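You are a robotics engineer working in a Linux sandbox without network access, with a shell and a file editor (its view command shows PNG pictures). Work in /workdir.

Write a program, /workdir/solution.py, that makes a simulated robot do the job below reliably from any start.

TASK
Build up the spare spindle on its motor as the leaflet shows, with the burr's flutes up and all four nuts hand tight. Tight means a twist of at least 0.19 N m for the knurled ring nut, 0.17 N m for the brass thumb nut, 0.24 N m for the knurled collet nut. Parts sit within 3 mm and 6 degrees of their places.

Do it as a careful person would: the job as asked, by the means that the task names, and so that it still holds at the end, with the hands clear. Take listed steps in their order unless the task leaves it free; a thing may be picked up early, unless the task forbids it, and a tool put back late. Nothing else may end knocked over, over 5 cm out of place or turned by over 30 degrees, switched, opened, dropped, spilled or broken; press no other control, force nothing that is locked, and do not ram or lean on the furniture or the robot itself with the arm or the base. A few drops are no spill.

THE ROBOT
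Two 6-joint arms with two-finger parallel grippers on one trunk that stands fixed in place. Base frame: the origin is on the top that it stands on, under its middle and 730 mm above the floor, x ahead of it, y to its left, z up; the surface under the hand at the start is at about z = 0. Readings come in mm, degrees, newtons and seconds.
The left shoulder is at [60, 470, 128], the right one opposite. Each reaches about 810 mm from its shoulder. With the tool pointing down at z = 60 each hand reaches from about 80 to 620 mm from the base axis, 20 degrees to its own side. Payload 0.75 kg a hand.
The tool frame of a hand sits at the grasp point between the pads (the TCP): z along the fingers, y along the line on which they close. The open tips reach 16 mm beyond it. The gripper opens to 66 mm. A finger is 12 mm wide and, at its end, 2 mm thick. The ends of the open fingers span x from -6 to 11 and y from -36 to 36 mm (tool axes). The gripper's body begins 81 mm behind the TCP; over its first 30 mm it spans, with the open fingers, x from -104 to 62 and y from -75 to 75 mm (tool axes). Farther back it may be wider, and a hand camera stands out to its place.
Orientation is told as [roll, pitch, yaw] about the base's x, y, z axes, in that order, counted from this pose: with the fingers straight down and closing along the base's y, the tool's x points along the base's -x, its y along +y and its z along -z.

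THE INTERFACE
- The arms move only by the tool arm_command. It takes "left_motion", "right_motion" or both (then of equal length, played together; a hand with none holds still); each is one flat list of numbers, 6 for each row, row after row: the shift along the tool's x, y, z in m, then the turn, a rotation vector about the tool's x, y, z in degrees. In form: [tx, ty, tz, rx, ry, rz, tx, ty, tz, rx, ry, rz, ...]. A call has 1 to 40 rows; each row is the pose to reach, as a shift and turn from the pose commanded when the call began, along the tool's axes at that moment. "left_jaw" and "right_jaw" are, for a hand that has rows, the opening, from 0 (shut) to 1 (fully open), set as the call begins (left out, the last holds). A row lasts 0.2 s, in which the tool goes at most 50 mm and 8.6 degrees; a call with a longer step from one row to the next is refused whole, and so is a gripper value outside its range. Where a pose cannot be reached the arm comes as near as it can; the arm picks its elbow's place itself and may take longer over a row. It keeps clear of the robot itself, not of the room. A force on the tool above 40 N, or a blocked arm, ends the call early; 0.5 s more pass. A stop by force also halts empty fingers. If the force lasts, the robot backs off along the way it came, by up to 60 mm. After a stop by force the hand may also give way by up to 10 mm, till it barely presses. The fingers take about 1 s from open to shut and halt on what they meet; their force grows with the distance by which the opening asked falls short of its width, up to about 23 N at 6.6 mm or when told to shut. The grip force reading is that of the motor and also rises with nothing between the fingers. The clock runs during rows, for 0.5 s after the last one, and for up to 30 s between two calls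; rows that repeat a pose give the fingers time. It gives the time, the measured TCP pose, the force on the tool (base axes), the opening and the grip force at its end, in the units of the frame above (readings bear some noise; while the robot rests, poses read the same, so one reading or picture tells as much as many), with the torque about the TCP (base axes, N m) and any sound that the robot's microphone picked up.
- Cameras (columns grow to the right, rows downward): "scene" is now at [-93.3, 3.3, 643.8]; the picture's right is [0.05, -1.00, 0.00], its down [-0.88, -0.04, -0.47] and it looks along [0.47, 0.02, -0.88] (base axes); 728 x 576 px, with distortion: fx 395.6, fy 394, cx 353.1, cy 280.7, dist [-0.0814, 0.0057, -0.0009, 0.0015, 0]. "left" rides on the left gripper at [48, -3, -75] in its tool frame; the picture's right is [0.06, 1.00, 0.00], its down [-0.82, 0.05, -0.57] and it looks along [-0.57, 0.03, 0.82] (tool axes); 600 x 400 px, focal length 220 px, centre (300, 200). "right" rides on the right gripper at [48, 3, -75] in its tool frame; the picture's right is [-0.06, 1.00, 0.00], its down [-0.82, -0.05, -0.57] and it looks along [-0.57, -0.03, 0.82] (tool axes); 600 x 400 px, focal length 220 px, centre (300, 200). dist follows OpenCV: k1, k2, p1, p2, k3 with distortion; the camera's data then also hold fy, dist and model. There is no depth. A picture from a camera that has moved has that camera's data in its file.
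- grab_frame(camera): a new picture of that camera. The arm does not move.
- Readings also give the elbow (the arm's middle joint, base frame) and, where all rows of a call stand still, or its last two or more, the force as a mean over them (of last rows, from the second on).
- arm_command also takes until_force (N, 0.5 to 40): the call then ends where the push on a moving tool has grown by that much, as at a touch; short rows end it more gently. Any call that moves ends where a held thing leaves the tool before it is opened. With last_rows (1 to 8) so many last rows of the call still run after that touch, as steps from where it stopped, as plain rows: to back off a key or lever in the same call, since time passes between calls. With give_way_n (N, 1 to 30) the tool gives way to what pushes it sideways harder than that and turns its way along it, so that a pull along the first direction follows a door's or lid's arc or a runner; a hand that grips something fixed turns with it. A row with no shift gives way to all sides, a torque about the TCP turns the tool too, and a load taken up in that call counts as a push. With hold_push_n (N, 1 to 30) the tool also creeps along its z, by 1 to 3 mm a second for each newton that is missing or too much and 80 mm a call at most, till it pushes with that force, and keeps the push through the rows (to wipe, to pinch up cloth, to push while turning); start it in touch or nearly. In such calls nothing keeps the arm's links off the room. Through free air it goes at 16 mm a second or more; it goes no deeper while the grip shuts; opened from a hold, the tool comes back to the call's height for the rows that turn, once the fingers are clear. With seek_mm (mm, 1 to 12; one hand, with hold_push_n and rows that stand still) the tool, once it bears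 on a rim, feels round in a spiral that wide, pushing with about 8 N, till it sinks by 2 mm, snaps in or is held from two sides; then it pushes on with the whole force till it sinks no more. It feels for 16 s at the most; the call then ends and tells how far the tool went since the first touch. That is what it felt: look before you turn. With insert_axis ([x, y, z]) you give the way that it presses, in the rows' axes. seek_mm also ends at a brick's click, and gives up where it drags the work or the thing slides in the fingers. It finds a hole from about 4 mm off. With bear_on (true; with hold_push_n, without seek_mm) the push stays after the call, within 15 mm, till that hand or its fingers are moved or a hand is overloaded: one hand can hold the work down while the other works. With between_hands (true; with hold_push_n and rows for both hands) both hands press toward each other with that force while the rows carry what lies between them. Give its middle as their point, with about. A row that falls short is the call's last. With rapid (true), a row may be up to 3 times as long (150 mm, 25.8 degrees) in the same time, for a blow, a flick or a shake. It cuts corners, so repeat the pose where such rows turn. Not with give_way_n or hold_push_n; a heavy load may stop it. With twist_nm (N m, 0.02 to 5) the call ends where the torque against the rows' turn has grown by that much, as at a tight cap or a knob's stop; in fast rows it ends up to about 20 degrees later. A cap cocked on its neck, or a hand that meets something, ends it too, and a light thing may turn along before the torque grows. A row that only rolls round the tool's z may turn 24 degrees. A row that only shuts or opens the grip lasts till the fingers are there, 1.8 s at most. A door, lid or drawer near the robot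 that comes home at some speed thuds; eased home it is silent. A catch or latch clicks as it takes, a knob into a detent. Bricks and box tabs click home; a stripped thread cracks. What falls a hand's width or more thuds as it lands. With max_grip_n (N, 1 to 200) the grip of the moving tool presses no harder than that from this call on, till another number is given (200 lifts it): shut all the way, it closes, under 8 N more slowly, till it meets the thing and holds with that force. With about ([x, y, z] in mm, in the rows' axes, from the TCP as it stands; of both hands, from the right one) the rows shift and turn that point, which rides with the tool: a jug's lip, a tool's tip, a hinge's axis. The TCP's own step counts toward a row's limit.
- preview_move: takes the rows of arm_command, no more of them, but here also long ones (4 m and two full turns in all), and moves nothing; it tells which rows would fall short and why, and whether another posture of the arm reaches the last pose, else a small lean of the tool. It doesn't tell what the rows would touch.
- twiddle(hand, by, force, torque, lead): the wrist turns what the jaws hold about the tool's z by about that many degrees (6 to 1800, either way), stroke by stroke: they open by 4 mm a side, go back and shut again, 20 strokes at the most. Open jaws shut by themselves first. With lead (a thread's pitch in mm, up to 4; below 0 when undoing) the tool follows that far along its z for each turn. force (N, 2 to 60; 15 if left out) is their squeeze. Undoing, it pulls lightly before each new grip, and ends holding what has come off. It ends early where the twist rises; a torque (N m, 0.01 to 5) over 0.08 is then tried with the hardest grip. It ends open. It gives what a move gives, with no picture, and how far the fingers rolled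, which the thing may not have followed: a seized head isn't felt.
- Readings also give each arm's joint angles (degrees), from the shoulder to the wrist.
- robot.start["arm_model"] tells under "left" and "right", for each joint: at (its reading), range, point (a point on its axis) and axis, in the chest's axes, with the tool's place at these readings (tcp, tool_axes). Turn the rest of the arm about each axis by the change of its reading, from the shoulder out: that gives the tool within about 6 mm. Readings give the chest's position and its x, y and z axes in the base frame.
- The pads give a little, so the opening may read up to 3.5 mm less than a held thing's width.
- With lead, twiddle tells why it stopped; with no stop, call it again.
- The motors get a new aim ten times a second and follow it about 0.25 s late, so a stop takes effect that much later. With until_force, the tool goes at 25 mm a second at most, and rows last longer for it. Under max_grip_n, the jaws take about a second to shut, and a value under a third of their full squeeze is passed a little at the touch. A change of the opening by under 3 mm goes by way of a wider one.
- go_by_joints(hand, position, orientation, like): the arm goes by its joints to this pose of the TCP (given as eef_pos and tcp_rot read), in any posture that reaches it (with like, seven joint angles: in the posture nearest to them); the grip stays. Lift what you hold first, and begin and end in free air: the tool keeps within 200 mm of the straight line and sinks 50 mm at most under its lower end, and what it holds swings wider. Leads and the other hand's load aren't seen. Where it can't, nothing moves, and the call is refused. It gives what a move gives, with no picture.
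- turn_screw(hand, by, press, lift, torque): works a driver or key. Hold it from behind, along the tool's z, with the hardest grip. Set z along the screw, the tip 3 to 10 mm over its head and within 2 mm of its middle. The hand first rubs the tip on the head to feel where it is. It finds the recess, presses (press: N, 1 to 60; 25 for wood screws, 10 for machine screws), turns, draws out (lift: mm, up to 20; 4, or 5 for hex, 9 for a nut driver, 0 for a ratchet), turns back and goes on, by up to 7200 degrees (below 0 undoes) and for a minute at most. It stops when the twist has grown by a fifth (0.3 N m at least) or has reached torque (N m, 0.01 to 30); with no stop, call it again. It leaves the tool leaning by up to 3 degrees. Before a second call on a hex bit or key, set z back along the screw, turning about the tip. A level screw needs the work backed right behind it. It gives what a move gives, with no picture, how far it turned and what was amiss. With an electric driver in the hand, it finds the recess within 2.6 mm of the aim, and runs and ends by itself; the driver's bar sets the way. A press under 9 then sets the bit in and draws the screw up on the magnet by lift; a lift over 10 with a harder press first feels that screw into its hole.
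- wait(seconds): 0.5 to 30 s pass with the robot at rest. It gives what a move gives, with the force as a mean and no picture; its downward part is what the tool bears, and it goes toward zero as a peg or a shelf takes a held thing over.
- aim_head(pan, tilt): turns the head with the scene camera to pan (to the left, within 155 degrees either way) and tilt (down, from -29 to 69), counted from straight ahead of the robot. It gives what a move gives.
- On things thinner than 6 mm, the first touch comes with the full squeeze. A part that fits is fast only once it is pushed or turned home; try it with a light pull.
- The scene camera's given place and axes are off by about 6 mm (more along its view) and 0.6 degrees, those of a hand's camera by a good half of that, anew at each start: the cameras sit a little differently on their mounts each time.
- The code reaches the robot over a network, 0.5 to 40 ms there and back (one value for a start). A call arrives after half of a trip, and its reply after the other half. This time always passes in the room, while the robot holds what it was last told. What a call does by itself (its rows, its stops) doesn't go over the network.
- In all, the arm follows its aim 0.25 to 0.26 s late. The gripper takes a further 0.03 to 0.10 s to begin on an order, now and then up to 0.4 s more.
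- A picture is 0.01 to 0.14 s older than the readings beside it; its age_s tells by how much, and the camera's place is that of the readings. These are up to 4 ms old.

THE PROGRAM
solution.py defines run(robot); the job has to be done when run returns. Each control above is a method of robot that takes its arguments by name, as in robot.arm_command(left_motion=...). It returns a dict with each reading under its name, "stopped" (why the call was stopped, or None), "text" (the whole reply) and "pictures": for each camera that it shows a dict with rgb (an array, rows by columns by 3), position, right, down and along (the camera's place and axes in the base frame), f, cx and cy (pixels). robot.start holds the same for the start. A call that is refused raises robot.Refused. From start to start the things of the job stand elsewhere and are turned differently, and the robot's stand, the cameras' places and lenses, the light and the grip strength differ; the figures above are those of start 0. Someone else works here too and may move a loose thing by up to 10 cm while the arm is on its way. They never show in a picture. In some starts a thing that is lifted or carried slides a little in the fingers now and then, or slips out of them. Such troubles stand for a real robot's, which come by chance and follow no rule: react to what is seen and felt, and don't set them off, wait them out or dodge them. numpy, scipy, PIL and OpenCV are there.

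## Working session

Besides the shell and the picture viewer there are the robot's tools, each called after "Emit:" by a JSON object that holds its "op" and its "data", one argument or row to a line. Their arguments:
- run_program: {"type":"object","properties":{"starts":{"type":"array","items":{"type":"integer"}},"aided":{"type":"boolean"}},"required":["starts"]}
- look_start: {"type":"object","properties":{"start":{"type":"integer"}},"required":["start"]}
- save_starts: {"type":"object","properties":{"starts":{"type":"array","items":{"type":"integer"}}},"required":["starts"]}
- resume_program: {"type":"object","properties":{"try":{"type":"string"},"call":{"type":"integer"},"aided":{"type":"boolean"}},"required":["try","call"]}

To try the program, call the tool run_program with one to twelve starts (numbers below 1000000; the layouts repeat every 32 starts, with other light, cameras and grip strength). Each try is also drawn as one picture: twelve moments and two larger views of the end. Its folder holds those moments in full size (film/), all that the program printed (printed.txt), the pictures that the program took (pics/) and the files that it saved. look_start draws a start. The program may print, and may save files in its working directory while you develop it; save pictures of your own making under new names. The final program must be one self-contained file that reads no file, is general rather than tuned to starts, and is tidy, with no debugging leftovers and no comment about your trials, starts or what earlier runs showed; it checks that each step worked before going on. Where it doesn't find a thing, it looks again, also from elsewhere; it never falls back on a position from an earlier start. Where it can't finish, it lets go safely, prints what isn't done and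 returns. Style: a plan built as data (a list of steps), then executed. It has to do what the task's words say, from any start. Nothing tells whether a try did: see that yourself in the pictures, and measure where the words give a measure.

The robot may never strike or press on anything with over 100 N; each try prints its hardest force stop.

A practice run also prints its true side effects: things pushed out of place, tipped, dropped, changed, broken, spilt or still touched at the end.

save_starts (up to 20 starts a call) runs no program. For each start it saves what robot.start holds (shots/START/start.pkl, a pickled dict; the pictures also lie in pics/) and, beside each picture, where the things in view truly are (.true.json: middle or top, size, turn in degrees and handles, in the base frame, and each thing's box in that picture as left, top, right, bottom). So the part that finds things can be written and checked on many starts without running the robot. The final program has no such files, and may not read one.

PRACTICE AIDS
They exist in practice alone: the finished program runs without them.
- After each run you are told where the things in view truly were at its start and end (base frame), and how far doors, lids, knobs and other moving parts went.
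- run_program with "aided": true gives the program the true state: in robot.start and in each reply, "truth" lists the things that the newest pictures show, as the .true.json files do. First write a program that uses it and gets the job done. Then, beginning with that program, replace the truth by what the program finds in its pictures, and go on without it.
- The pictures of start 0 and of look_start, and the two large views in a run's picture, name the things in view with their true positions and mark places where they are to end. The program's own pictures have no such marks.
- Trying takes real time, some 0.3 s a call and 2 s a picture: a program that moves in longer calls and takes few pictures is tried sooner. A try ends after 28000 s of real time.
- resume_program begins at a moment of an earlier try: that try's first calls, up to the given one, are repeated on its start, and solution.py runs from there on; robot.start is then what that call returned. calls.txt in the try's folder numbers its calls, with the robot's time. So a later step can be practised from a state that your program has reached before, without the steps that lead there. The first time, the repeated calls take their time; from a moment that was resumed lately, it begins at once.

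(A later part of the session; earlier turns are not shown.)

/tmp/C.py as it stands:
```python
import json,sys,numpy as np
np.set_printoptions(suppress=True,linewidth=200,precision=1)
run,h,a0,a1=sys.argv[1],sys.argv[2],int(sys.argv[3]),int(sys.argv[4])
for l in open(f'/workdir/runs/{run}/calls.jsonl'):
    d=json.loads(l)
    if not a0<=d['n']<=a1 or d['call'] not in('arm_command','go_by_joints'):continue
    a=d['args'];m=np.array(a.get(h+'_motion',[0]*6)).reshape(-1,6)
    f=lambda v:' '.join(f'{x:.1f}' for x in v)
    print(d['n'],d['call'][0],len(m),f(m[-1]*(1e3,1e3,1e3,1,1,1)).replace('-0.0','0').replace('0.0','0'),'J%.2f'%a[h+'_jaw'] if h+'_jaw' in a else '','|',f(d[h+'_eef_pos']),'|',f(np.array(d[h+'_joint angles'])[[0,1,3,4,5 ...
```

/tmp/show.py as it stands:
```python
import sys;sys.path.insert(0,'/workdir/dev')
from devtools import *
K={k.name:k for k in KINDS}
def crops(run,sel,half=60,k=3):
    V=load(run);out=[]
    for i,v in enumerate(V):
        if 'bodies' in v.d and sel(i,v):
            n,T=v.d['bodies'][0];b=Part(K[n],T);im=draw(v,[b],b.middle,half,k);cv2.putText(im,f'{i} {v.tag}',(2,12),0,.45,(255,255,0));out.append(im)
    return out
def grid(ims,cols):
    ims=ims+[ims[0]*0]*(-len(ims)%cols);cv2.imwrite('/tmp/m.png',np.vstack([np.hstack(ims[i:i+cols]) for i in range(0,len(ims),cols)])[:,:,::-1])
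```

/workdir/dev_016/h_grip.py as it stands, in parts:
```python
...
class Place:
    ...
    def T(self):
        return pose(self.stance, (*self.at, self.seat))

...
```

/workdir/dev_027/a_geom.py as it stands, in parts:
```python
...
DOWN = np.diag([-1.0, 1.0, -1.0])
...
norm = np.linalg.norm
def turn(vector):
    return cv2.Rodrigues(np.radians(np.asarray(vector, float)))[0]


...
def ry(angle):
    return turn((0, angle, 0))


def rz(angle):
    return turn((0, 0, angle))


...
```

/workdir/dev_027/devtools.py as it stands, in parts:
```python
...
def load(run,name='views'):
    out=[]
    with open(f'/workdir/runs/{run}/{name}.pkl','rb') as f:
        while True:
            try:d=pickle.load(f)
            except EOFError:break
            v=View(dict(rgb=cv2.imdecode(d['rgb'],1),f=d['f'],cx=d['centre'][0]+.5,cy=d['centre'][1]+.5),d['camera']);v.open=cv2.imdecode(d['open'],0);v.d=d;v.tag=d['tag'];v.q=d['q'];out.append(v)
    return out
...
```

```bash
cd /workdir; /tmp/L 027 195 | awk '/^== brass th/{n++} n==1' | grep -v -E 'fits| W |down' | cut -c1-200 | head -16; python /tmp/C.py 027_start195 right 444 454 | cut -c1-220; echo; /tmp/L 027 213 | awk '/^== brass th/{n++} n==1' | grep -v -E 'fits| W |down' | cut -c1-190 | head -36
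```

```text
== brass thumb nut (712.3, 435)
 inspect brass thumb nut [ 84.99 -98.37 19.34] 0 True 0.77 38 TRUE [ 85. -98. 20.] tilt 0 yaw 128.0
 inspect brass thumb nut [ 84.9 -98.41 19.41] 0 True 0.73 70 TRUE [ 85. -98. 20.] tilt 0 yaw 128.0
 grip brass thumb nut right 5.8 lean 10 [ 2.74 -0. 20.05] to [-183. 60.] 1 [ 48. 32. 81. 10. 61. -40.] [84. 41. 68. 1. 63. 10.]
 close 0.79 [ 0.14 0.63 0.08 0.04 -0.02 -0. ] 0.79 TRUE [ 85. -98. 20.] tilt 0 yaw 128.0
 at [-0.14 0.08 0.44 0.16 -0.11 0.25] [1.0, 1.4, 1.9]
 shut 20.5 [-0.01 0.17 0.62 0.15 -0.02 0.26]
 # 449 arm_command stopped in row 9 (right hand): the held thing left the tool
 TROUBLE the brass thumb nut slipped from the fingers (741.4, 450)
 # 452 arm_command heard: thud, thud
 inspect brass thumb nut [-159.06 -148.46 7.1 ] 0 True 0.73 46 TRUE [-160. -149. 8.] tilt 0 yaw -61.0
 grip brass thumb nut left 5.4 lean 10 [ 2.74 0. 20.05] to [-183. -132.] 1 [-83. 48. 55. -1. 67. -10.] [-85. 43. 64. -2. 63. -6.]
 close 0.95 [-0.52 -1.19 0.02 0.1 0.03 0. ] 0.95 TRUE [-160. -149. 8.] tilt 0 yaw -61.0
 at [ 0.22 0.4 -0.42 -0.02 0.03 0.13] [-1.0, 6.6, 0.9]
 shut 20.4 [ 0.68 0.29 0.21 -0.02 0.13 0.13]
 held foot [-188.04 -130.58 16.14] mid [-187.99 -130.75 23.49] 1.4 TRUE [-188. -130. 24.] tilt 0 yaw -66.0
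444 a 4 2.2 -2.8 9.8 -0.1 0.1 0.3  | 378.2 -73.6 35.2 | 47.9 32.4 80.7 9.8 61.3 -40.0 | 1 0 3 0.06 36.1
445 a 1 0.5 0.1 0.8 0 0 -0.1  | 378.3 -73.5 34.8 | 47.9 32.4 80.8 9.8 61.2 -40.0 | 1 0 2 0.04 36.1
446 a 1 -0.1 1.1 0.9 0 0.1 -0.3  | 377.8 -74.2 32.5 | 47.9 32.4 81.3 9.8 60.7 -40.0 | 1 1 2 0.04 36.1
447 a 2 0 0 0 0 0 0 J0.00 | 377.7 -74.3 32.3 | 47.9 32.4 81.3 9.8 60.6 -40.0 | 0 -1 6 0.02 20.5
448 a 4 -9.4 0.3 -38.4 1.0 -1.2 -0.2  | 376.2 -75.6 52.8 | 47.9 30.9 79.6 9.5 64.4 -39.4 | 0 1 -4 -0.03 20.5
449 a 28 -115.3 278.9 66.0 2.1 2.3 10  | 267.3 -133.6 201.6 | 55.9 5.1 89.0 4.8 83.2 -26.6 | -2 -5 -1 0.01 0.0
450 g 1 0 0 0 0 0 0  | 267.4 -133.2 201.1 | 55.9 5.1 89.0 4.9 83.1 -26.6 | 0 0 1 -0.01 0.0
451 a 2 0 0 0 0 0 0 J0.12 | 267.3 -133.7 200.1 | 55.9 5.1 89.2 4.9 83.0 -26.6 | 1 1 3 -0.01 7.9
452 a 8 1.4 1.7 -53.7 0.2 -0.5 -0.4  | 266.8 -138.5 242.2 | 55.6 4.9 81.4 4.8 92.0 -26.5 | 0 1 -3 -0.05 7.9
453 a 2 0 0 0 0 0 0 J1.00 | 267.0 -138.8 244.8 | 55.6 4.9 81.0 4.8 92.4 -26.5 | 1 1 -2 -0.02 66.1
454 a 14 48.6 121.8 199.0 2.1 -18.6 11.2 J1.00 | 133.9 -154.7 53.1 | 76.1 -7.5 138.1 2.6 27.0 3.6 | 2 5 -1 -0.02 66.1

== brass thumb nut (561.5, 395)
 inspect brass thumb nut [162.26 18.51 10.43] 90 True 0.71 47 TRUE [161. 20. 11.] tilt 90 yaw -96.0
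 inspect brass thumb nut [161.78 18.78 10.63] 90 True 0.74 102 TRUE [161. 20. 11.] tilt 90 yaw -96.0
 grip brass thumb nut left 28.7 lean 90 [-8. 0. 10.2] to [-10. 174.] 0 [-48. 55. 42. 3. 84. 138.] [-51. 8. 120. 3. 53. 0.]
 close 0.81 [ 0.01 0.41 -0.71 1.09 0.19 0. ] 0.79 TRUE [161. 20. 11.] tilt 90 yaw -96.0
 at [-0.29 0.13 0.69 0.04 0. 0.04] [3.0, -1.4, 1.9]
 shut 20.2 [-0.62 -0.33 3.38 -0.06 0.09 -0.2 ]
 held foot [-12.93 175.95 37.56] mid [-17.63 181.61 37.55] 90.1 TRUE [-18. 182. 37.] tilt 89 yaw 44.0
 inspect brass thumb nut [-14.54 180.31 22.4 ] 90 True 0.85 49 TRUE [-15. 181. 23.] tilt 90 yaw 40.0
 inspect brass thumb nut [-14.92 180.51 22.58] 90 True 0.79 102 TRUE [-15. 181. 23.] tilt 90 yaw 40.0
 grip brass thumb nut left 19.9 lean 50 [ 9.66 -0. 22.63] to [-183. -132.] 1 [-38. -4. 151. -99. 21. -75.] [-74. 35. 95. -70. 36. 105.]
 close 0.94 [-0.02 0.08 -0.04 -0.47 0.2 0. ] 0.71 TRUE [-15. 181. 23.] tilt 90 yaw 40.0
 # 423 arm_command stopped in row 3 (left hand): the force on the tool passed its limit at 40 N (the readings are from after the stop)
 TROUBLE the hand met something on its way to the brass thumb nut (635.1, 424)
 inspect brass thumb nut [-14.49 180.09 22.37] 90 True 0.86 47 TRUE [-15. 181. 23.] tilt 90 yaw 40.0
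 inspect brass thumb nut [-14.94 180.51 22.5 ] 90 True 0.78 107 TRUE [-15. 181. 23.] tilt 90 yaw 40.0
 grip brass thumb nut left 21.1 lean 50 [-5.66 0. 22.63] to [-87. 156.] 1 [-39. -4. 150. -98. 20. 103.] [-83. 31. 99. 31. 93. 28.]
 close 0.88 [-0.05 0.03 -0.99 -0.4 -0.06 -0.01] 0.9 TRUE [-15. 181. 23.] tilt 90 yaw 40.0
 # 435 arm_command stopped in row 3 (left hand): the force on the tool passed its limit at 41 N (the readings are from after the stop)
 TROUBLE the hand met something on its way to the brass thumb nut (668.8, 436)
 inspect brass thumb nut [-14.49 180.11 22.38] 90 True 0.87 58 TRUE [-15. 181. 23.] tilt 90 yaw 39.0
 inspect brass thumb nut [-15.09 180.64 22.61] 90 True 0.76 102 TRUE [-15. 181. 23.] tilt 90 yaw 39.0
 grip brass thumb nut left 23.5 lean 50 [ 9.66 0. 22.63] to [-183. -132.] 1 [-63. -5. 152. 108. 20. 75.] [-74. 35. 95. -70. 36. 105.]
 close 0.97 [0.05 0.08 0.1 0.28 0.19 0. ] 0.86 TRUE [-15. 181. 23.] tilt 90 yaw 39.0
 at [-3.62 2.47 -1.18 -0.43 -0.39 0.5 ] [-11.5, 13.4, 15.8]
 shut 20.9 [-3.34 2.89 0.76 -0.59 -0.45 0.35]
 held foot [-183.21 -125.63 8.07] mid [-183.08 -125.75 15.42] 1.4 TRUE [-183. -126. 15.] tilt 4 yaw -120.0
 inspect brass thumb nut [-183.39 -130.05 7.3 ] 0 True 0.88 50 TRUE [-184. -130. 8.] tilt 0 yaw -120.0
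 grip brass thumb nut left 0.2 lean 0 [ 0. 0. 20.2] to [ 0 49] 1 [-86. 53. 44. 3. 83. 5.] [-61. 20. 68. 3. 93. 1.]
 close 0.93 [-0.25 -0.29 0.03 0.1 -0.01 0.04] 0.89 TRUE [-184. -130. 8.] tilt 0 yaw -120.0
 at [-0.08 0.43 1.64 0.08 0. -0.07] [1.2, -10.0, 0.2]
 shut 20.9 [-0.08 0.23 1.54 0.08 -0. 0.13]
 held foot [ 1.25 49.51 204.23] mid [ 1.3 49.56 211.58] 0.6 TRUE [ 1. 50. 212.] tilt 0 yaw -101.0
 hover 1 [ 0.05 -0.42 -0.6 ] 1.2
 hover 3 [0.23 0.52 0.77] 1.1
 hover 2 [ 0.03 -0.44 -1.22] 1.3
```

```bash
cd /workdir; python /tmp/C.py 027_start213 left 420 425 | cut -c1-200; python /tmp/C.py 027_start213 left 433 436 | cut -c1-200; python /tmp/C.py 027_start213 left 444 452 | cut -c1-200; python - <<'EOF'
import json
L=[json.loads(l) for l in open('/workdir/runs/027_start213/calls.jsonl')]
print(L[423].keys() if isinstance(L[423],dict) else type(L[423]))
print(str(L[423])[-1200:])
EOF
ls runs/027_start213/film runs/027_start213/pics | head -30; grep -n "LIMITS\|def joint_room" -A2 dev/d_arm.py | head -20; cat runs/02[3-7]_start*/log.txt | grep ' grip ' | python -c "
import sys,re,collections
c=collections.Counter()
for l in sys.stdin:
    q=[float(x) for x in re.findall(r'\[([^\[\]]*)\]',l)[-2].split()]
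    if q[2]>140:print(q,l.split('grip')[1][:40])
"
```

```text
420 a 20 6.0 49.7 15.2 23.3 42.8 -98.7 J1.00 | 249.3 254.8 64.1 | 32.4 -17.8 153.9 68.6 25.5 102.9 | 3 -2 0 -0.06 66.1
422 a 4 0.6 2.2 44.8 -0.5 -0.2 -0.1 J0.55 | 255.3 228.3 30.4 | 38.0 -6.0 152.3 94.7 20.7 79.1 | -2 2 1 -0.13 35.9
423 a 3 0.6 1.3 9.0 -0.4 0.1 0  | 258.2 225.8 29.2 | 38.1 -5.0 152.1 98.7 20.8 75.4 | 2 -2 1 0.02 35.9
424 g 1 0 0 0 0 0 0  | 258.1 225.9 29.1 | 38.0 -5.0 152.1 98.5 20.8 75.4 | -2 0 4 0.04 35.8
425 a 8 -1.8 -1.2 -51.8 0.7 0 0.1  | 246.6 260.4 62.4 | 32.0 -18.8 154.8 67.2 25.4 104.1 | 4 -2 -2 0.12 36.0
434 a 4 -1.9 -2.6 45.5 0.5 0.4 -0.2 J0.55 | 259.2 224.6 33.9 | 38.7 -6.0 151.2 92.2 19.6 -97.1 | -2 3 1 -0.1 36.1
435 a 3 -0.5 -1.3 9.0 0.4 -0.1 0  | 262.3 222.3 33.0 | 38.3 -5.1 151.0 96.5 20.3 -101.3 | 1 -2 0 0.06 35.9
436 g 1 0 0 0 0 0 0  | 262.5 222.3 32.9 | 38.3 -5.0 151.0 96.7 20.3 -101.8 | -3 3 7 0.04 35.6
444 a 17 -50.4 -11.6 -10.8 -14.3 2.3 73.2 J1.00 | 234.0 233.4 70.7 | 68.8 -18.5 154.2 -74.5 23.5 -106.7 | 2 -3 -1 0.05 65.8
446 a 4 -2.0 1.3 44.8 -0.4 -0.5 0.1 J0.55 | 254.6 219.9 35.9 | 63.9 -6.5 152.6 -103.5 19.5 -79.6 | -2 2 0 0.11 35.9
447 a 3 0.1 -0.7 9.0 0.2 0.1 0  | 256.6 215.1 32.9 | 63.5 -5.0 152.3 -109.4 19.4 -74.5 | -14 17 20 -0.32 35.8
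448 a 1 0 0 0 0 0 0  | 256.9 214.7 32.7 | 63.5 -4.8 152.2 -109.8 19.5 -74.1 | -12 15 16 -0.31 35.8
449 a 1 0 0 0 0 0 0  | 257.0 214.6 32.7 | 63.5 -4.8 152.2 -109.9 19.5 -74.1 | -12 13 16 -0.27 35.8
450 a 2 0 0 0 0 0 0 J0.00 | 257.8 213.4 31.3 | 63.4 -4.3 151.9 -110.8 19.3 -73.1 | -4 2 3 0.08 20.9
451 a 4 17.9 -7.2 -22.5 -0.2 0.6 0  | 257.5 216.6 53.8 | 63.1 -10.1 150.5 -86.6 18.0 -98.5 | 1 0 -3 -0.12 20.9
452 a 36 159.1 298.9 54.9 -22.3 -69.9 -122.6  | 101.6 -88.5 29.0 | 74.5 32.8 95.4 68.5 35.8 -102.5 | 0 1 2 -0.13 20.9
dict_keys(['stopped', 'time', 'left_eef_pos', 'left_tcp_rot', 'left_wrist_force', 'left_wrist_torque', 'left_finger_gap', 'left_finger_force', 'left_joint angles', 'left_elbow', 'right_eef_pos', 'right_tcp_rot', 'right_wrist_force', 'right_wrist_torque', 'right_finger_gap', 'right_finger_force', 'right_joint angles', 'right_elbow', 'chest position', 'chest axes', 'head pan, tilt', 'stops so far', 'call', 'n', 'args', 'extra'])
{'stopped': None, 'time': 635.1, 'left_eef_pos': [258.1, 225.9, 29.1], 'left_tcp_rot': [16.6, 37.8, 135.5], 'left_wrist_force': [-2.1, 0.1, 3.9], 'left_wrist_torque': [0.1, -0.11, 0.04], 'left_finger_gap': 35.8, 'left_finger_force': 0.0, 'left_joint angles': [38.0, -5.0, 0.0, 152.1, 98.5, 20.8, 75.4], 'left_elbow': [86.3, 448.5, 432.9], 'right_eef_pos': [234.1, -435.0, 273.5], 'right_tcp_rot': [1.0, -3.0, 11.9], 'right_wrist_force': [0.3, -0.2, 0.2], 'right_wrist_torque': [0.02, -0.01, 0.04], 'right_finger_gap': 65.7, 'right_finger_force': 0.0, 'right_joint angles': [10.2, -35.4, 0.0, 112.7, 1.1, 99.7, -1.6], 'right_elbow': [-63.8, -491.3, 407.5], 'chest position': [-0.1, -0.1, 128.0], 'chest axes': [[1.0, 0.0, 0.0], [0.0, 1.0, 0.0], [0.0, 0.0, 1.0]], 'head pan, tilt': [3.1, 55.1], 'stops so far': '1, the hardest at 40 N', 'call':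 'go_by_joints', 'n': 424, 'args': {'hand': 'left', 'position': [258.7586349410616, 225.8860862024502, 28.642479895154764], 'orientation': [16.72681574723568, 37.69380097606039, 135.76615953222532], 'like': [38.1, -5.0, 0.0, 152.1, 98.7, 20.8, 75.4]}, 'extra': []}
runs/027_start213/film:
00_0s.png
01_28s.png
02_89s.png
03_153s.png
04_222s.png
05_310s.png
06_428s.png
07_589s.png
08_778s.png
09_964s.png
10_1128s.png
11_1314s.png

runs/027_start213/pics:
000_left.json
000_left.png
000_right.json
000_right.png
000_scene.json
000_scene.png
002_scene.json
002_scene.png
007_scene.json
007_scene.png
010_left.json
010_left.png
012_left.json
012_left.png
015_left.json
81:def joint_room(q):
82-    """Degrees between a posture and the nearest limit; the wrist also keeps off the waist's axis."""
83-    return float(min(np.minimum(q - LOWEST, HIGHEST - q).min(), (wrist_reach(q) - 60) / 4))
[2.0, -2.0, 144.0, -23.0, 62.0, 151.0]  ball bearing left 6.4 lean 30 [ 5.5   0
[-46.0, -8.0, 141.0, 0.0, 36.0, -1.0]  brass spacer left 2.6 lean 10 [ 2.56  0
[-81.0, -7.0, 143.0, 1.0, 34.0, -9.0]  ball bearing left 1.6 lean 10 [ 2.22  0
[1.0, -2.0, 151.0, 54.0, 48.0, 47.0]  knurled collet nut right 5.6 lean 50 [1
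[-41.0, 0.0, 141.0, 31.0, 58.0, -137.0]  ball bearing left 5.3 lean 30 [ 5.5   0
[-98.0, -8.0, 144.0, -1.0, 45.0, 8.0]  ball bearing left 1.5 lean 0 [ 0.   0. 
[67.0, -11.0, 144.0, 2.0, 37.0, -10.0]  knurled ring nut right 1.6 lean 10 [ 2.
[40.0, -9.0, 145.0, -1.0, 45.0, -20.0]  brass thumb nut right 6.3 lean 0 [ 0.  
[66.0, -21.0, 149.0, 12.0, 51.0, -92.0]  spring collet right 3.4 lean 10 [ 4.99 
[0.0, -3.0, 142.0, -47.0, 42.0, 107.0]  ball bearing left 4.1 lean 30 [ 5.5  -0
[44.0, -10.0, 146.0, 0.0, 44.0, -49.0]  brass thumb nut right 1.0 lean 0 [ 0.  
[91.0, -9.0, 144.0, -27.0, 48.0, 106.0]  knurled collet nut right 2.2 lean 20 [ 
[9.0, -17.0, 150.0, -26.0, 50.0, -66.0]  nose housing left 18.6 lean 70 [30.19 -
[-34.0, -1.0, 147.0, 102.0, 19.0, 83.0]  brass thumb nut left 19.1 lean 50 [ 9.6
[35.0, -10.0, 144.0, 4.0, 44.0, 109.0]  dust ring right 3.6 lean 20 [ 4.05 -0. 
[-48.0, -18.0, 143.0, -9.0, 70.0, -34.0]  nose housing left 5.1 lean 20 [-19.89  
[-71.0, -6.0, 142.0, -2.0, 36.0, 5.0]  brass spacer left 2.8 lean 10 [ 2.56  0
[-7.0, -25.0, 146.0, -14.0, 55.0, 57.0]  nose housing left 2.4 lean 10 [12.11 -0
[56.0, -19.0, 152.0, 3.0, 36.0, -4.0]  knurled ring nut right 2.8 lean 10 [ 2.
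[32.0, -8.0, 144.0, 1.0, 43.0, 3.0]  brass thumb nut right 0.5 lean 0 [ 0.  
[6.0, 0.0, 142.0, -20.0, 64.0, 147.0]  ball bearing left 5.7 lean 30 [ 5.5   0
[-47.0, -11.0, 145.0, 1.0, 37.0, -9.0]  ball bearing left 1.6 lean 10 [ 2.22  0
[-80.0, -14.0, 141.0, 10.0, 47.0, -61.0]  nose housing left 1.6 lean 10 [ 9.34  0
[63.0, -6.0, 153.0, -111.0, 18.0, -73.0]  brass thumb nut right 19.6 lean 50 [ 9.
[43.0, -7.0, 143.0, 24.0, 44.0, -98.0]  dust ring right 2.9 lean 20 [ 4.05  0. 
[19.0, -4.0, 142.0, 37.0, 48.0, -116.0]  knurled collet nut right 3.1 lean 30 [ 
[-4.0, 0.0, 141.0, -17.0, 65.0, 157.0]  ball bearing left 6.2 lean 30 [ 5.5  -0
[-45.0, -8.0, 141.0, -0.0, 37.0, -1.0]  brass spacer left 2.6 lean 10 [ 2.56  0
[1.0, -2.0, 151.0, 54.0, 48.0, 48.0]  knurled collet nut right 5.6 lean 50 [1
[-39.0, -10.0, 143.0, -1.0, 34.0, 8.0]  brass spacer left 3.1 lean 10 [ 2.56 -0
[-47.0, -23.0, 147.0, -19.0, 62.0, 120.0]  nose housing left 3.2 lean 20 [23.89 -0
[49.0, -9.0, 141.0, 0.0, 47.0, 4.0]  brass thumb nut right 5.7 lean 0 [ 0.  
[4.0, -6.0, 145.0, 29.0, 43.0, -107.0]  dust ring right 3.6 lean 20 [ 4.05  0. 
[-21.0, -21.0, 155.0, -1.0, 43.0, -6.0]  brass spacer left 5.5 lean 0 [ 0.   0. 
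[-91.0, -9.0, 145.0, -1.0, 51.0, -1.0]  ball bearing left 4.2 lean 10 [-0.22  0
[-73.0, 0.0, 141.0, -35.0, 52.0, 133.0]  ball bearing left 5.1 lean 30 [ 5.5  -0
[-28.0, -23.0, 142.0, -4.0, 50.0, 27.0]  nose housing left 0.9 lean 10 [12.11  0
[-18.0, -19.0, 151.0, 0.0, 55.0, 11.0]  end shield left 15.7 lean 10 [-1.95  0.
[91.0, -9.0, 149.0, -32.0, 40.0, 97.0]  knurled ring nut right 3.8 lean 20 [ 4.
[41.0, 2.0, 143.0, 98.0, 18.0, 80.0]  brass thumb nut right 19.6 lean 50 [ 9.
[52.0, 0.0, 141.0, -41.0, 51.0, 123.0]  knurled collet nut right 3.4 lean 30 [ 
[-49.0, -13.0, 148.0, -39.0, 43.0, 114.0]  end shield left 9.9 lean 30 [10.5   0. 
[-20.0, -22.0, 157.0, -3.0, 45.0, -4.0]  ball bearing left 4.0 lean 0 [ 0.   0. 
[-75.0, -13.0, 150.0, 12.0, 39.0, -92.0]  brass spacer left 4.4 lean 10 [ 2.56  0
[-40.0, -17.0, 149.0, -2.0, 45.0, -2.0]  ball bearing left 2.4 lean 0 [ 0.   0. 
[13.0, -6.0, 148.0, 40.0, 48.0, -124.0]  knurled collet nut right 4.3 lean 30 [ 
[25.0, -9.0, 141.0, 26.0, 47.0, -99.0]  steel dowel right 4.0 lean 20 [10.21  0
[-24.0, -28.0, 161.0, -32.0, 22.0, 55.0]  end shield left 12.4 lean 30 [10.5   0.
[-103.0, -6.0, 145.0, 2.0, 60.0, 4.0]  brass spacer left 7.6 lean 20 [-1.08 -0
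[-49.0, -18.0, 148.0, -29.0, 55.0, -102.0]  nose housing left 17.6 lean 70 [37.71  
[74.0, -14.0, 144.0, -1.0, 39.0, -1.0]  spring collet right 2.0 lean 10 [ 4.99 
[-25.0, -16.0, 151.0, -3.0, 45.0, -118.0]  brass spacer left 5.6 lean 20 [ 5.08 -0
[2.0, -7.0, 146.0, 32.0, 46.0, -104.0]  dust ring right 3.7 lean 20 [ 4.05  0. 
[69.0, -9.0, 141.0, -25.0, 38.0, 69.0]  steel dowel right 2.2 lean 20 [10.21 -0
[0.0, -3.0, 143.0, -47.0, 41.0, 108.0]  ball bearing left 4.2 lean 30 [ 5.5  -0
[-77.0, -11.0, 142.0, -1.0, 60.0, -3.0]  nose housing left 14.4 lean 70 [30.19  
[44.0, -10.0, 146.0, 0.0, 44.0, -49.0]  brass thumb nut right 1.0 lean 0 [ 0.  
[90.0, -9.0, 144.0, -27.0, 48.0, 106.0]  knurled collet nut right 2.2 lean 20 [ 
[9.0, -17.0, 151.0, -26.0, 50.0, -66.0]  nose housing left 19.0 lean 70 [30.19  
[39.0, -8.0, 142.0, -2.0, 46.0, 120.0]  dust ring right 3.9 lean 20 [ 4.05  0. 
[57.0, -11.0, 146.0, -33.0, 47.0, 103.0]  steel dowel right 3.5 lean 20 [10.21 -0
[-75.0, -9.0, 145.0, -3.0, 64.0, -10.0]  ball bearing left 14.9 lean 20 [-0.39 -
[-30.0, -3.0, 142.0, -43.0, 44.0, 112.0]  ball bearing left 4.4 lean 30 [ 5.5   0
[84.0, -16.0, 152.0, -6.0, 54.0, -10.0]  dust ring right 7.2 lean 20 [-0.05 -0. 
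[73.0, -6.0, 141.0, 23.0, 44.0, -101.0]  knurled collet nut right 1.5 lean 20 [ 
[-18.0, -16.0, 142.0, 11.0, 46.0, -39.0]  nose housing left 1.7 lean 10 [ 9.34 -0
[-39.0, -5.0, 151.0, -99.0, 20.0, -76.0]  brass thumb nut left 20.0 lean 50 [ 9.6
[64.0, -7.0, 142.0, 5.0, 44.0, 52.0]  brass thumb nut right 0.8 lean 0 [ 0.  
[-66.0, -11.0, 147.0, -2.0, 41.0, -43.0]  brass spacer left 4.4 lean 0 [ 0.   0. 
[-40.0, -17.0, 149.0, -2.0, 44.0, -2.0]  ball bearing left 2.5 lean 0 [ 0.   0. 
[13.0, -5.0, 148.0, 41.0, 48.0, -124.0]  knurled collet nut right 4.3 lean 30 [ 
[-29.0, -14.0, 151.0, 16.0, 43.0, -95.0]  brass spacer left 4.7 lean 10 [ 2.56  0
[7.0, -6.0, 144.0, 30.0, 44.0, -102.0]  dust ring right 3.3 lean 20 [ 4.05  0. 
[24.0, -3.0, 142.0, 47.0, 40.0, -99.0]  knurled collet nut right 2.4 lean 30 [ 
[25.0, -9.0, 141.0, 26.0, 47.0, -99.0]  steel dowel right 3.3 lean 20 [10.21 -0
[-24.0, -29.0, 161.0, -32.0, 22.0, 56.0]  end shield left 12.4 lean 30 [10.5   0.
[74.0, -13.0, 144.0, -1.0, 39.0, -1.0]  spring collet right 2.0 lean 10 [ 4.99 
[-85.0, -9.0, 149.0, 1.0, 61.0, 5.0]  ball bearing left 12.8 lean 20 [-0.39 -
[-87.0, -2.0, 145.0, -23.0, 64.0, 154.0]  ball bearing left 6.5 lean 30 [ 5.5  -0
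[32.0, -21.0, 158.0, 26.0, 36.0, 97.0]  brass thumb nut right 9.9 lean 30 [ 7. 
[1.0, -2.0, 151.0, 54.0, 48.0, 47.0]  knurled collet nut right 5.6 lean 50 [1
[0.0, -3.0, 143.0, -47.0, 41.0, 108.0]  ball bearing left 4.2 lean 30 [ 5.5  -0
[44.0, -10.0, 146.0, 0.0, 44.0, -49.0]  brass thumb nut right 1.0 lean 0 [ 0.  
[90.0, -9.0, 144.0, -27.0, 48.0, 106.0]  knurled collet nut right 2.2 lean 20 [ 
[9.0, -17.0, 151.0, -26.0, 50.0, -66.0]  nose housing left 18.6 lean 70 [30.19  
[40.0, -8.0, 141.0, -3.0, 47.0, 125.0]  dust ring right 4.1 lean 20 [ 4.05  0. 
[-21.0, -20.0, 155.0, -1.0, 43.0, -6.0]  brass spacer left 5.5 lean 0 [ 0.   0. 
[-91.0, -10.0, 146.0, -1.0, 51.0, -1.0]  ball bearing left 4.3 lean 10 [-0.22  0
[-21.0, -20.0, 151.0, 3.0, 55.0, 23.0]  end shield left 15.7 lean 10 [-1.95 -0.
[90.0, -9.0, 148.0, -32.0, 41.0, 97.0]  knurled ring nut right 3.7 lean 20 [ 4.
[40.0, 2.0, 143.0, 96.0, 19.0, 81.0]  brass thumb nut right 19.6 lean 50 [ 9.
[52.0, 0.0, 141.0, -41.0, 51.0, 124.0]  knurled collet nut right 3.5 lean 30 [ 
[-49.0, -13.0, 148.0, -39.0, 43.0, 115.0]  end shield left 10.0 lean 30 [10.5   0.
[-20.0, -22.0, 157.0, -2.0, 45.0, -5.0]  ball bearing left 4.3 lean 0 [ 0.   0. 
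[-66.0, -12.0, 147.0, -2.0, 41.0, -43.0]  brass spacer left 4.5 lean 0 [ 0.   0. 
[-40.0, -17.0, 149.0, -2.0, 45.0, -2.0]  ball bearing left 2.5 lean 0 [ 0.   0. 
[-74.0, -3.0, 146.0, -14.0, 64.0, 165.0]  ball bearing left 8.2 lean 30 [ 5.5   0
[-29.0, -14.0, 151.0, 16.0, 43.0, -96.0]  brass spacer left 4.7 lean 10 [ 2.56  0
[7.0, -6.0, 144.0, 30.0, 45.0, -102.0]  dust ring right 3.3 lean 20 [ 4.05 -0. 
[24.0, -4.0, 142.0, 48.0, 40.0, -100.0]  knurled collet nut right 2.5 lean 30 [ 
[-85.0, -9.0, 149.0, 1.0, 61.0, 5.0]  ball bearing left 12.8 lean 20 [-0.39 -
[-87.0, -2.0, 145.0, -23.0, 64.0, 154.0]  ball bearing left 6.5 lean 30 [ 5.5   0
[37.0, -22.0, 157.0, 19.0, 35.0, 112.0]  brass thumb nut right 10.2 lean 30 [ 7.
[57.0, -11.0, 146.0, -33.0, 46.0, 103.0]  steel dowel right 3.5 lean 20 [10.21  0
[-83.0, -9.0, 144.0, 3.0, 65.0, -14.0]  ball bearing left 16.9 lean 20 [-0.39  
[-29.0, -4.0, 143.0, -43.0, 44.0, 113.0]  ball bearing left 4.4 lean 30 [ 5.5  -0
[79.0, -7.0, 147.0, -4.0, 60.0, -0.0]  dust ring right 5.7 lean 20 [-0.05  0. 
[73.0, -6.0, 141.0, 24.0, 44.0, -101.0]  knurled collet nut right 1.5 lean 20 [ 
[60.0, -13.0, 148.0, 24.0, 43.0, -99.0]  knurled collet nut right 2.4 lean 20 [ 
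[-18.0, -16.0, 143.0, 11.0, 46.0, -38.0]  nose housing left 1.6 lean 10 [ 9.34 -0
[-38.0, -4.0, 151.0, -99.0, 21.0, -75.0]  brass thumb nut left 19.9 lean 50 [ 9.6
[-39.0, -4.0, 150.0, -98.0, 20.0, 103.0]  brass thumb nut left 21.1 lean 50 [-5.6
[-63.0, -5.0, 152.0, 108.0, 20.0, 75.0]  brass thumb nut left 23.5 lean 50 [ 9.6
[64.0, -7.0, 142.0, 5.0, 44.0, 52.0]  brass thumb nut right 0.8 lean 0 [ 0.  
[-24.0, -17.0, 151.0, -3.0, 45.0, -118.0]  brass spacer left 5.7 lean 20 [ 5.08 -0
[1.0, -2.0, 151.0, 54.0, 48.0, 47.0]  knurled collet nut right 5.6 lean 50 [1
[9.0, -17.0, 151.0, -26.0, 50.0, -66.0]  nose housing left 18.9 lean 70 [30.19  
[39.0, -8.0, 142.0, -2.0, 46.0, 124.0]  dust ring right 4.1 lean 20 [ 4.05 -0. 
[-49.0, -13.0, 147.0, -39.0, 44.0, 115.0]  end shield left 9.9 lean 30 [10.5   0. 
[-20.0, -22.0, 157.0, -3.0, 45.0, -4.0]  ball bearing left 4.1 lean 0 [ 0.   0. 
[-16.0, -2.0, 141.0, -26.0, 62.0, 141.0]  ball bearing left 5.5 lean 30 [ 5.5  -0
[-66.0, -11.0, 147.0, -2.0, 42.0, -43.0]  brass spacer left 4.4 lean 0 [ 0.   0. 
[-74.0, -3.0, 146.0, -13.0, 64.0, 165.0]  ball bearing left 8.2 lean 30 [ 5.5   0
[-29.0, -14.0, 151.0, 16.0, 43.0, -96.0]  brass spacer left 4.7 lean 10 [ 2.56  0
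[7.0, -6.0, 144.0, 30.0, 44.0, -101.0]  dust ring right 3.2 lean 20 [ 4.05  0. 
[24.0, -4.0, 142.0, 48.0, 40.0, -100.0]  knurled collet nut right 2.5 lean 30 [ 
[-85.0, -9.0, 149.0, 1.0, 61.0, 5.0]  ball bearing left 13.0 lean 20 [-0.39 -
```

```bash
cd /workdir; export OPENBLAS_NUM_THREADS=1; cat > /tmp/f213.py <<'EOF'
import sys,json;sys.path.insert(0,'/tmp')
from show import *
L={d['n']:d for d in map(json.loads,open('/workdir/runs/027_start213/calls.jsonl'))}
for n in (446,447,448,449,450):
    d=L[n];r,p,y=d['left_tcp_rot'];R=rz(y)@ry(p)@turn(np.array([r,0,0.]))@DOWN
    F=R.T@d['left_wrist_force'];M=R.T@d['left_wrist_torque']
    print(n,'F',F.round(1),'M',M.round(2),'r',(1000*np.cross(F,M)/(F@F)).round(0),'up',R[2].round(2))
V=load('027_start213');at=np.array([-15,181,23.])
S=[v for v in V if v.tag=='close' and norm(v.d['bodies'][0][1][:3,3]-at)<30 and 'thumb' in v.d['bodies'][0][0]]
H=[v for v in V if v.tag=='hand' and 'thumb' in v.d['bodies'][0][0]]
grid([np.ascontiguousarray(cv2.imdecode(v.d['rgb'],1)) for v in S+H[1:2]],2)
EOF
timeout 200 python /tmp/f213.py; sed -n 128,330p dev/d_arm.py
```

```text
446 F [-2.   0.6 -2.3] M [ 0.15  0.01 -0.03] r [  1. -42. -11.] up [ 0.6  -0.29 -0.74]
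447 F [ -4.2  -3.9 -28.6] M [-0.6  -0.09 -0.02] r [-3. 20. -2.] up [ 0.61 -0.3  -0.73]
448 F [ -4.5  -3.8 -24.1] M [-0.54 -0.1   0.01] r [-4. 21. -3.] up [ 0.61 -0.3  -0.73]
449 F [ -3.5  -2.8 -23.3] M [-0.55 -0.1  -0.05] r [-4. 22. -2.] up [ 0.61 -0.3  -0.73]
450 F [-1.   0.9 -5.6] M [ 0.08  0.01 -0.04] r [  1. -15.  -3.] up [ 0.61 -0.29 -0.74]


def camera_of(picture):
    axes = np.c_[picture["right"], picture["down"], picture["along"]]
    return pose(Rotation.from_matrix(axes).as_matrix(), picture["position"])


class Arm:
    """One arm: where its tool truly is, learnt from its pictures of the motor, and how to move it there.

    True poses are told in the bench's frame; `q` are joint angles as the motors read them.
    """

    def __init__(self, robot, hand, stand):
        self.robot, self.hand = robot, hand
        self.shoulder = pose(p=SHOULDERS[hand])
        self.root = self.foot = stand @ self.shoulder       # where the shoulder was first taken to be, and where it is
        self.note(robot.start)
        self.aim = self.read_pose
        picture = robot.start["pictures"][hand]
        self.told_lens = inv(self.read_pose) @ camera_of(picture)
        self.lens = self.find_lens(picture)
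        self.errors, self.doubt = np.zeros(len(DOUBT)), np.diag(DOUBT ** 2)
        self.sights, self.drift = [], np.eye(4)
        self.sag = np.zeros(6)    # what has to be added to each joint's aim, as the last moves have shown
        self.jaw = JAW            # the opening last asked for
        self.load = None          # what it holds, placed in the tool's frame

    # -- readings

    def note(self, reply):
        self.reply = reply
        roll, pitch, yaw = reply[self.hand + "_tcp_rot"]
        self.read_pose = pose(rz(yaw) @ ry(pitch) @ rx(roll) @ DOWN, reply[self.hand + "_eef_pos"])
        self.q = joints_for(inv(self.shoulder) @ self.read_pose)
        self.gap, self.twist = reply[self.hand + "_finger_gap"], reply[self.hand + "_wrist_torque"][2]
        self.presses = reply[self.hand + "_wrist_force"][2] > 3.5
        self.force = reply[self.hand + "_wrist_force"]  # dev

    @property
    def tool(self):
        return self.tool_at(self.q)

    def tool_at(self, q):
        return self.drift @ link_poses(self.root, q, self.errors)[-1]

    def rough_joints(self, T):
        return joints_for(inv(self.foot) @ T) - self.errors[JOINTS]

    def joints(self, T, rounds=2):
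        """The readings at which the tool is truly at T."""
        q = self.rough_joints(T)
        for _ in range(rounds):
            q = self.rough_joints(link_poses(self.foot, q + self.errors[JOINTS])[-1] @ inv(self.tool_at(q)) @ T)
        return q

    # -- learning where the hand is

    def find_lens(self, picture):
        """Where the camera sits on the hand, from the fingers in its picture."""
        view, fingers = View(picture, LENSES[self.hand]), Body(FingerEdges, np.eye(4))
        steps = np.array([(*xyz, 0, 0, 0) for xyz in itertools.product(np.arange(-11, 11.1, 0.8), repeat=3)])
        start = nudged(fingers.T, steps[edge_scores(fingers, [view], steps).argmax()])
        found = fit(fingers, [view], spread_of(4, 4, 4, 0.15, 0.15, 0.15), start=start)
        return inv(found.T) @ LENSES[self.hand]

    def camera_at(self, q):
        """The camera's pose, and how it moves with each error of the chain."""
        frames = link_poses(self.root, q, self.errors)
        camera = nudged(frames[-1] @ self.lens, self.errors[-6:])
        moves = np.zeros((6, len(DOUBT)))
        for k, (frame, which) in enumerate(zip(frames + [camera] * 6, [link[0] for link in CHAIN] + list(range(6)))):
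            axis = frame[:3, which % 3]
            moves[:, k] = np.r_[axis, 0, 0, 0] if which < 3 else np.r_[np.radians(np.cross(frame[:3, 3], axis)), axis]
        return camera, moves

    @property
    def mount(self):
        return nudged(self.lens, self.errors[-6:])

    def snap(self):
        """A new picture, placed by what is known of the arm, with the fingers masked."""
        picture = self.robot.grab_frame(camera=self.hand)["pictures"][self.hand]
        self.q = joints_for(inv(self.shoulder) @ camera_of(picture) @ inv(self.told_lens))
        view = View(picture, self.mount)
        for finger in np.split(both_fingers(finger_skin(), self.gap), 2):
            view.open[view.outline(finger, 2) > 0] = 0
        view.q, view.camera = self.q, self.camera_at(self.q)[0]
        return view

    def expected(self, view):
        """The camera's pose for a picture, by the joints; how far that may be off in all, and how far by chance."""
        camera, moves = self.camera_at(view.q)
        floor = spread_about(spread_of(0.2, 0.2, 0.2, 0.05, 0.05, 0.05), camera)
        return camera, moves @ self.doubt @ moves.T + floor, floor

    def sight(self, view, rig, covers=()):
        """Fits the rig in a picture and learns from it; tells whether it was there."""
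        camera, spread, floor = self.expected(view)
        view.camera, start, self.drift = camera, rig.T, np.eye(4)
        found = fit(rig, [view], 4 * spread, covers, (3, 2, 1.5), start, 4)
        if found.share < 0.85 or len(self.sights) < 5:
            spread = spread + 9 * floor
            for size in (1.7, 0.15, 0.02):
                steps = scatter(spread * size, 1200)
                start = nudged(start, steps[edge_scores(Body(rig.shape, start), [view], steps, covers, 9).argmax()])
            second = fit(rig, [view], 4 * spread, covers, (6, 4, 3, 2, 1.5), start, 4)
            found = second if second.share > found.share + 0.03 else found
        view.share = found.share
        if found.share * found.count < (80 if len(self.sights) < 3 else 30) or found.share < 0.45:
            return False
        view.camera = inv(found.T) @ camera
        self.sights.append((view.q, view.camera, np.linalg.solve(np.eye(6) + found.sharpness @ floor, found.sharpness)))
        self.learn()
        self.drift = view.camera @ inv(self.camera_at(view.q)[0])
        return True

    def learn(self):
        """The errors of the chain that best explain all sights so far."""
        for _ in range(3 if len(self.sights) < 6 else 1):
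            sharpness, pull = np.diag(DOUBT ** -2), -self.errors / DOUBT ** 2
            for q, seen, weight in self.sights:
                camera, moves = self.camera_at(q)
                miss = between(np.eye(4), seen @ inv(camera))
                if len(self.sights) > 4 and q is not self.sights[-1][0]:
                    weight = weight / (1 + miss @ weight @ miss / 20)
                sharpness += moves.T @ weight @ moves
                pull += moves.T @ weight @ miss
            self.doubt = np.linalg.inv(sharpness)
            self.errors = self.errors + self.doubt @ pull
        self.foot = link_poses(self.root, np.zeros(6), self.errors)[JOINTS[0] - 1]

    # -- moving

    def rows(self, aims):
        return (np.array([between(self.aim, T) for T in aims]) * (1e-3, 1e-3, 1e-3, 1, 1, 1)).ravel().tolist()

    def refuses(self, T):
        """Whether the robot would keep the tool from a pose near the arm's own foot."""
        inward = (self.foot - T)[:3, 3] * (1, 1, 0)
        if norm(inward) > 230:
            return False
        aim = link_poses(self.shoulder, self.joints(shift(*6 * unit(inward)) @ T))[-1]
        return "no clear posture" in self.robot.preview_move(**{self.hand + "_motion": self.rows([aim])})["text"]

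    def order(self, aims, jaw=None, **options):
        """Sends poses, as the robot reads them, as rows. Tells why it stopped, if it did."""
        if jaw is not None:
            self.jaw = min(jaw, JAW)
            options[self.hand + "_jaw"] = float(self.jaw / JAW)
        while aims:
            sent = list(itertools.takewhile(lambda T: norm(between(self.aim, T)[3:]) < 178, aims[:40]))
            self.note(self.robot.arm_command(**{self.hand + "_motion": self.rows(sent)}, **options))
            stopped, short = self.reply["stopped"], "out of reach" in self.reply["text"]
            if stopped or short:
                self.hold_still()
                if self.load and "left the tool" in str(stopped):
                    name, self.load = self.load.kind.name, None
                    raise Lost(f"the {name} slipped from the fingers")
                if short and norm(between(self.aim, aims[-1])) > 15:
                    raise Trouble(f"the {self.hand} arm fell short of its way")
                return stopped
            self.aim, aims = sent[-1], aims[len(sent):]
        return None

    def hold_still(self):
        """Aims the arm outright at where it stands, for a call that is cut short leaves its aim unknown."""
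        self.aim = link_poses(self.shoulder, self.q - droop(self.q) + self.sag / 2)[-1]
        angles = Rotation.from_matrix(self.aim[:3, :3] @ DOWN).as_euler("xyz", degrees=True)
        try:
            self.note(self.robot.go_by_joints(hand=self.hand, position=self.aim[:3, 3].tolist(), orientation=angles.tolist(),
                                              like=list(self.reply[self.hand + "_joint angles"])))
        except self.robot.Refused:
            self.aim = self.read_pose

    def follow(self, path, jaw=None, free=True, **options):
        """Moves through postures. Each joint is aimed past its goal by what its friction takes.

        The miss at the end is learnt; if the hand is not free, then only that in height, and only while it bears on nothing.
        """
        began = stuck = self.q
        told, aims, way = joints_for(inv(self.shoulder) @ self.aim), [self.aim], np.zeros(6)
        for q in path:
            moves = np.abs(q - stuck) > (0.025, 0.04, 0.04, 0.06, 0.06, 0.1)
            way, stuck = np.where(moves, np.sign(q - stuck), way), np.where(moves, q, stuck)
            before, told = told, np.clip(stuck - droop(stuck) + self.sag + way * PLAY, LOWEST - LEEWAY, HIGHEST + LEEWAY)
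            for pieces in itertools.count(1):
                piece = [link_poses(self.shoulder, before + (told - before) * (k + 1) / pieces)[-1] for k in range(pieces)]
                steps = [between(A, B) for A, B in itertools.pairwise(aims[-1:] + piece)]
                if all(norm(step[:3]) < 49.5 and norm(step[3:]) < 8.5 for step in steps):
                    break
            aims += piece
        stopped = self.order(aims[1:], jaw, **options)
        if not stopped and wrist_reach(stuck) > 200 and (free or not self.presses):
            trust = (0.6 if np.abs(stuck - began).max() > 15 else 0.4) if free else np.array([0, 0.3, 0.3, 0, 0, 0])
            self.sag = np.clip(self.sag + trust * np.clip(stuck - self.q, -0.8, 0.8) * np.abs(way), -1.2, 1.2)
        return stopped

    def glide(self, T, step=12.0, jaw=None, **options):
        """Moves the tool straight to T, by about `step` a row."""
        start = self.tool
        move = between(start, T)
        rows = max(1, math.ceil(max(norm(move[:3]), 3 * norm(move[3:])) / step))
```

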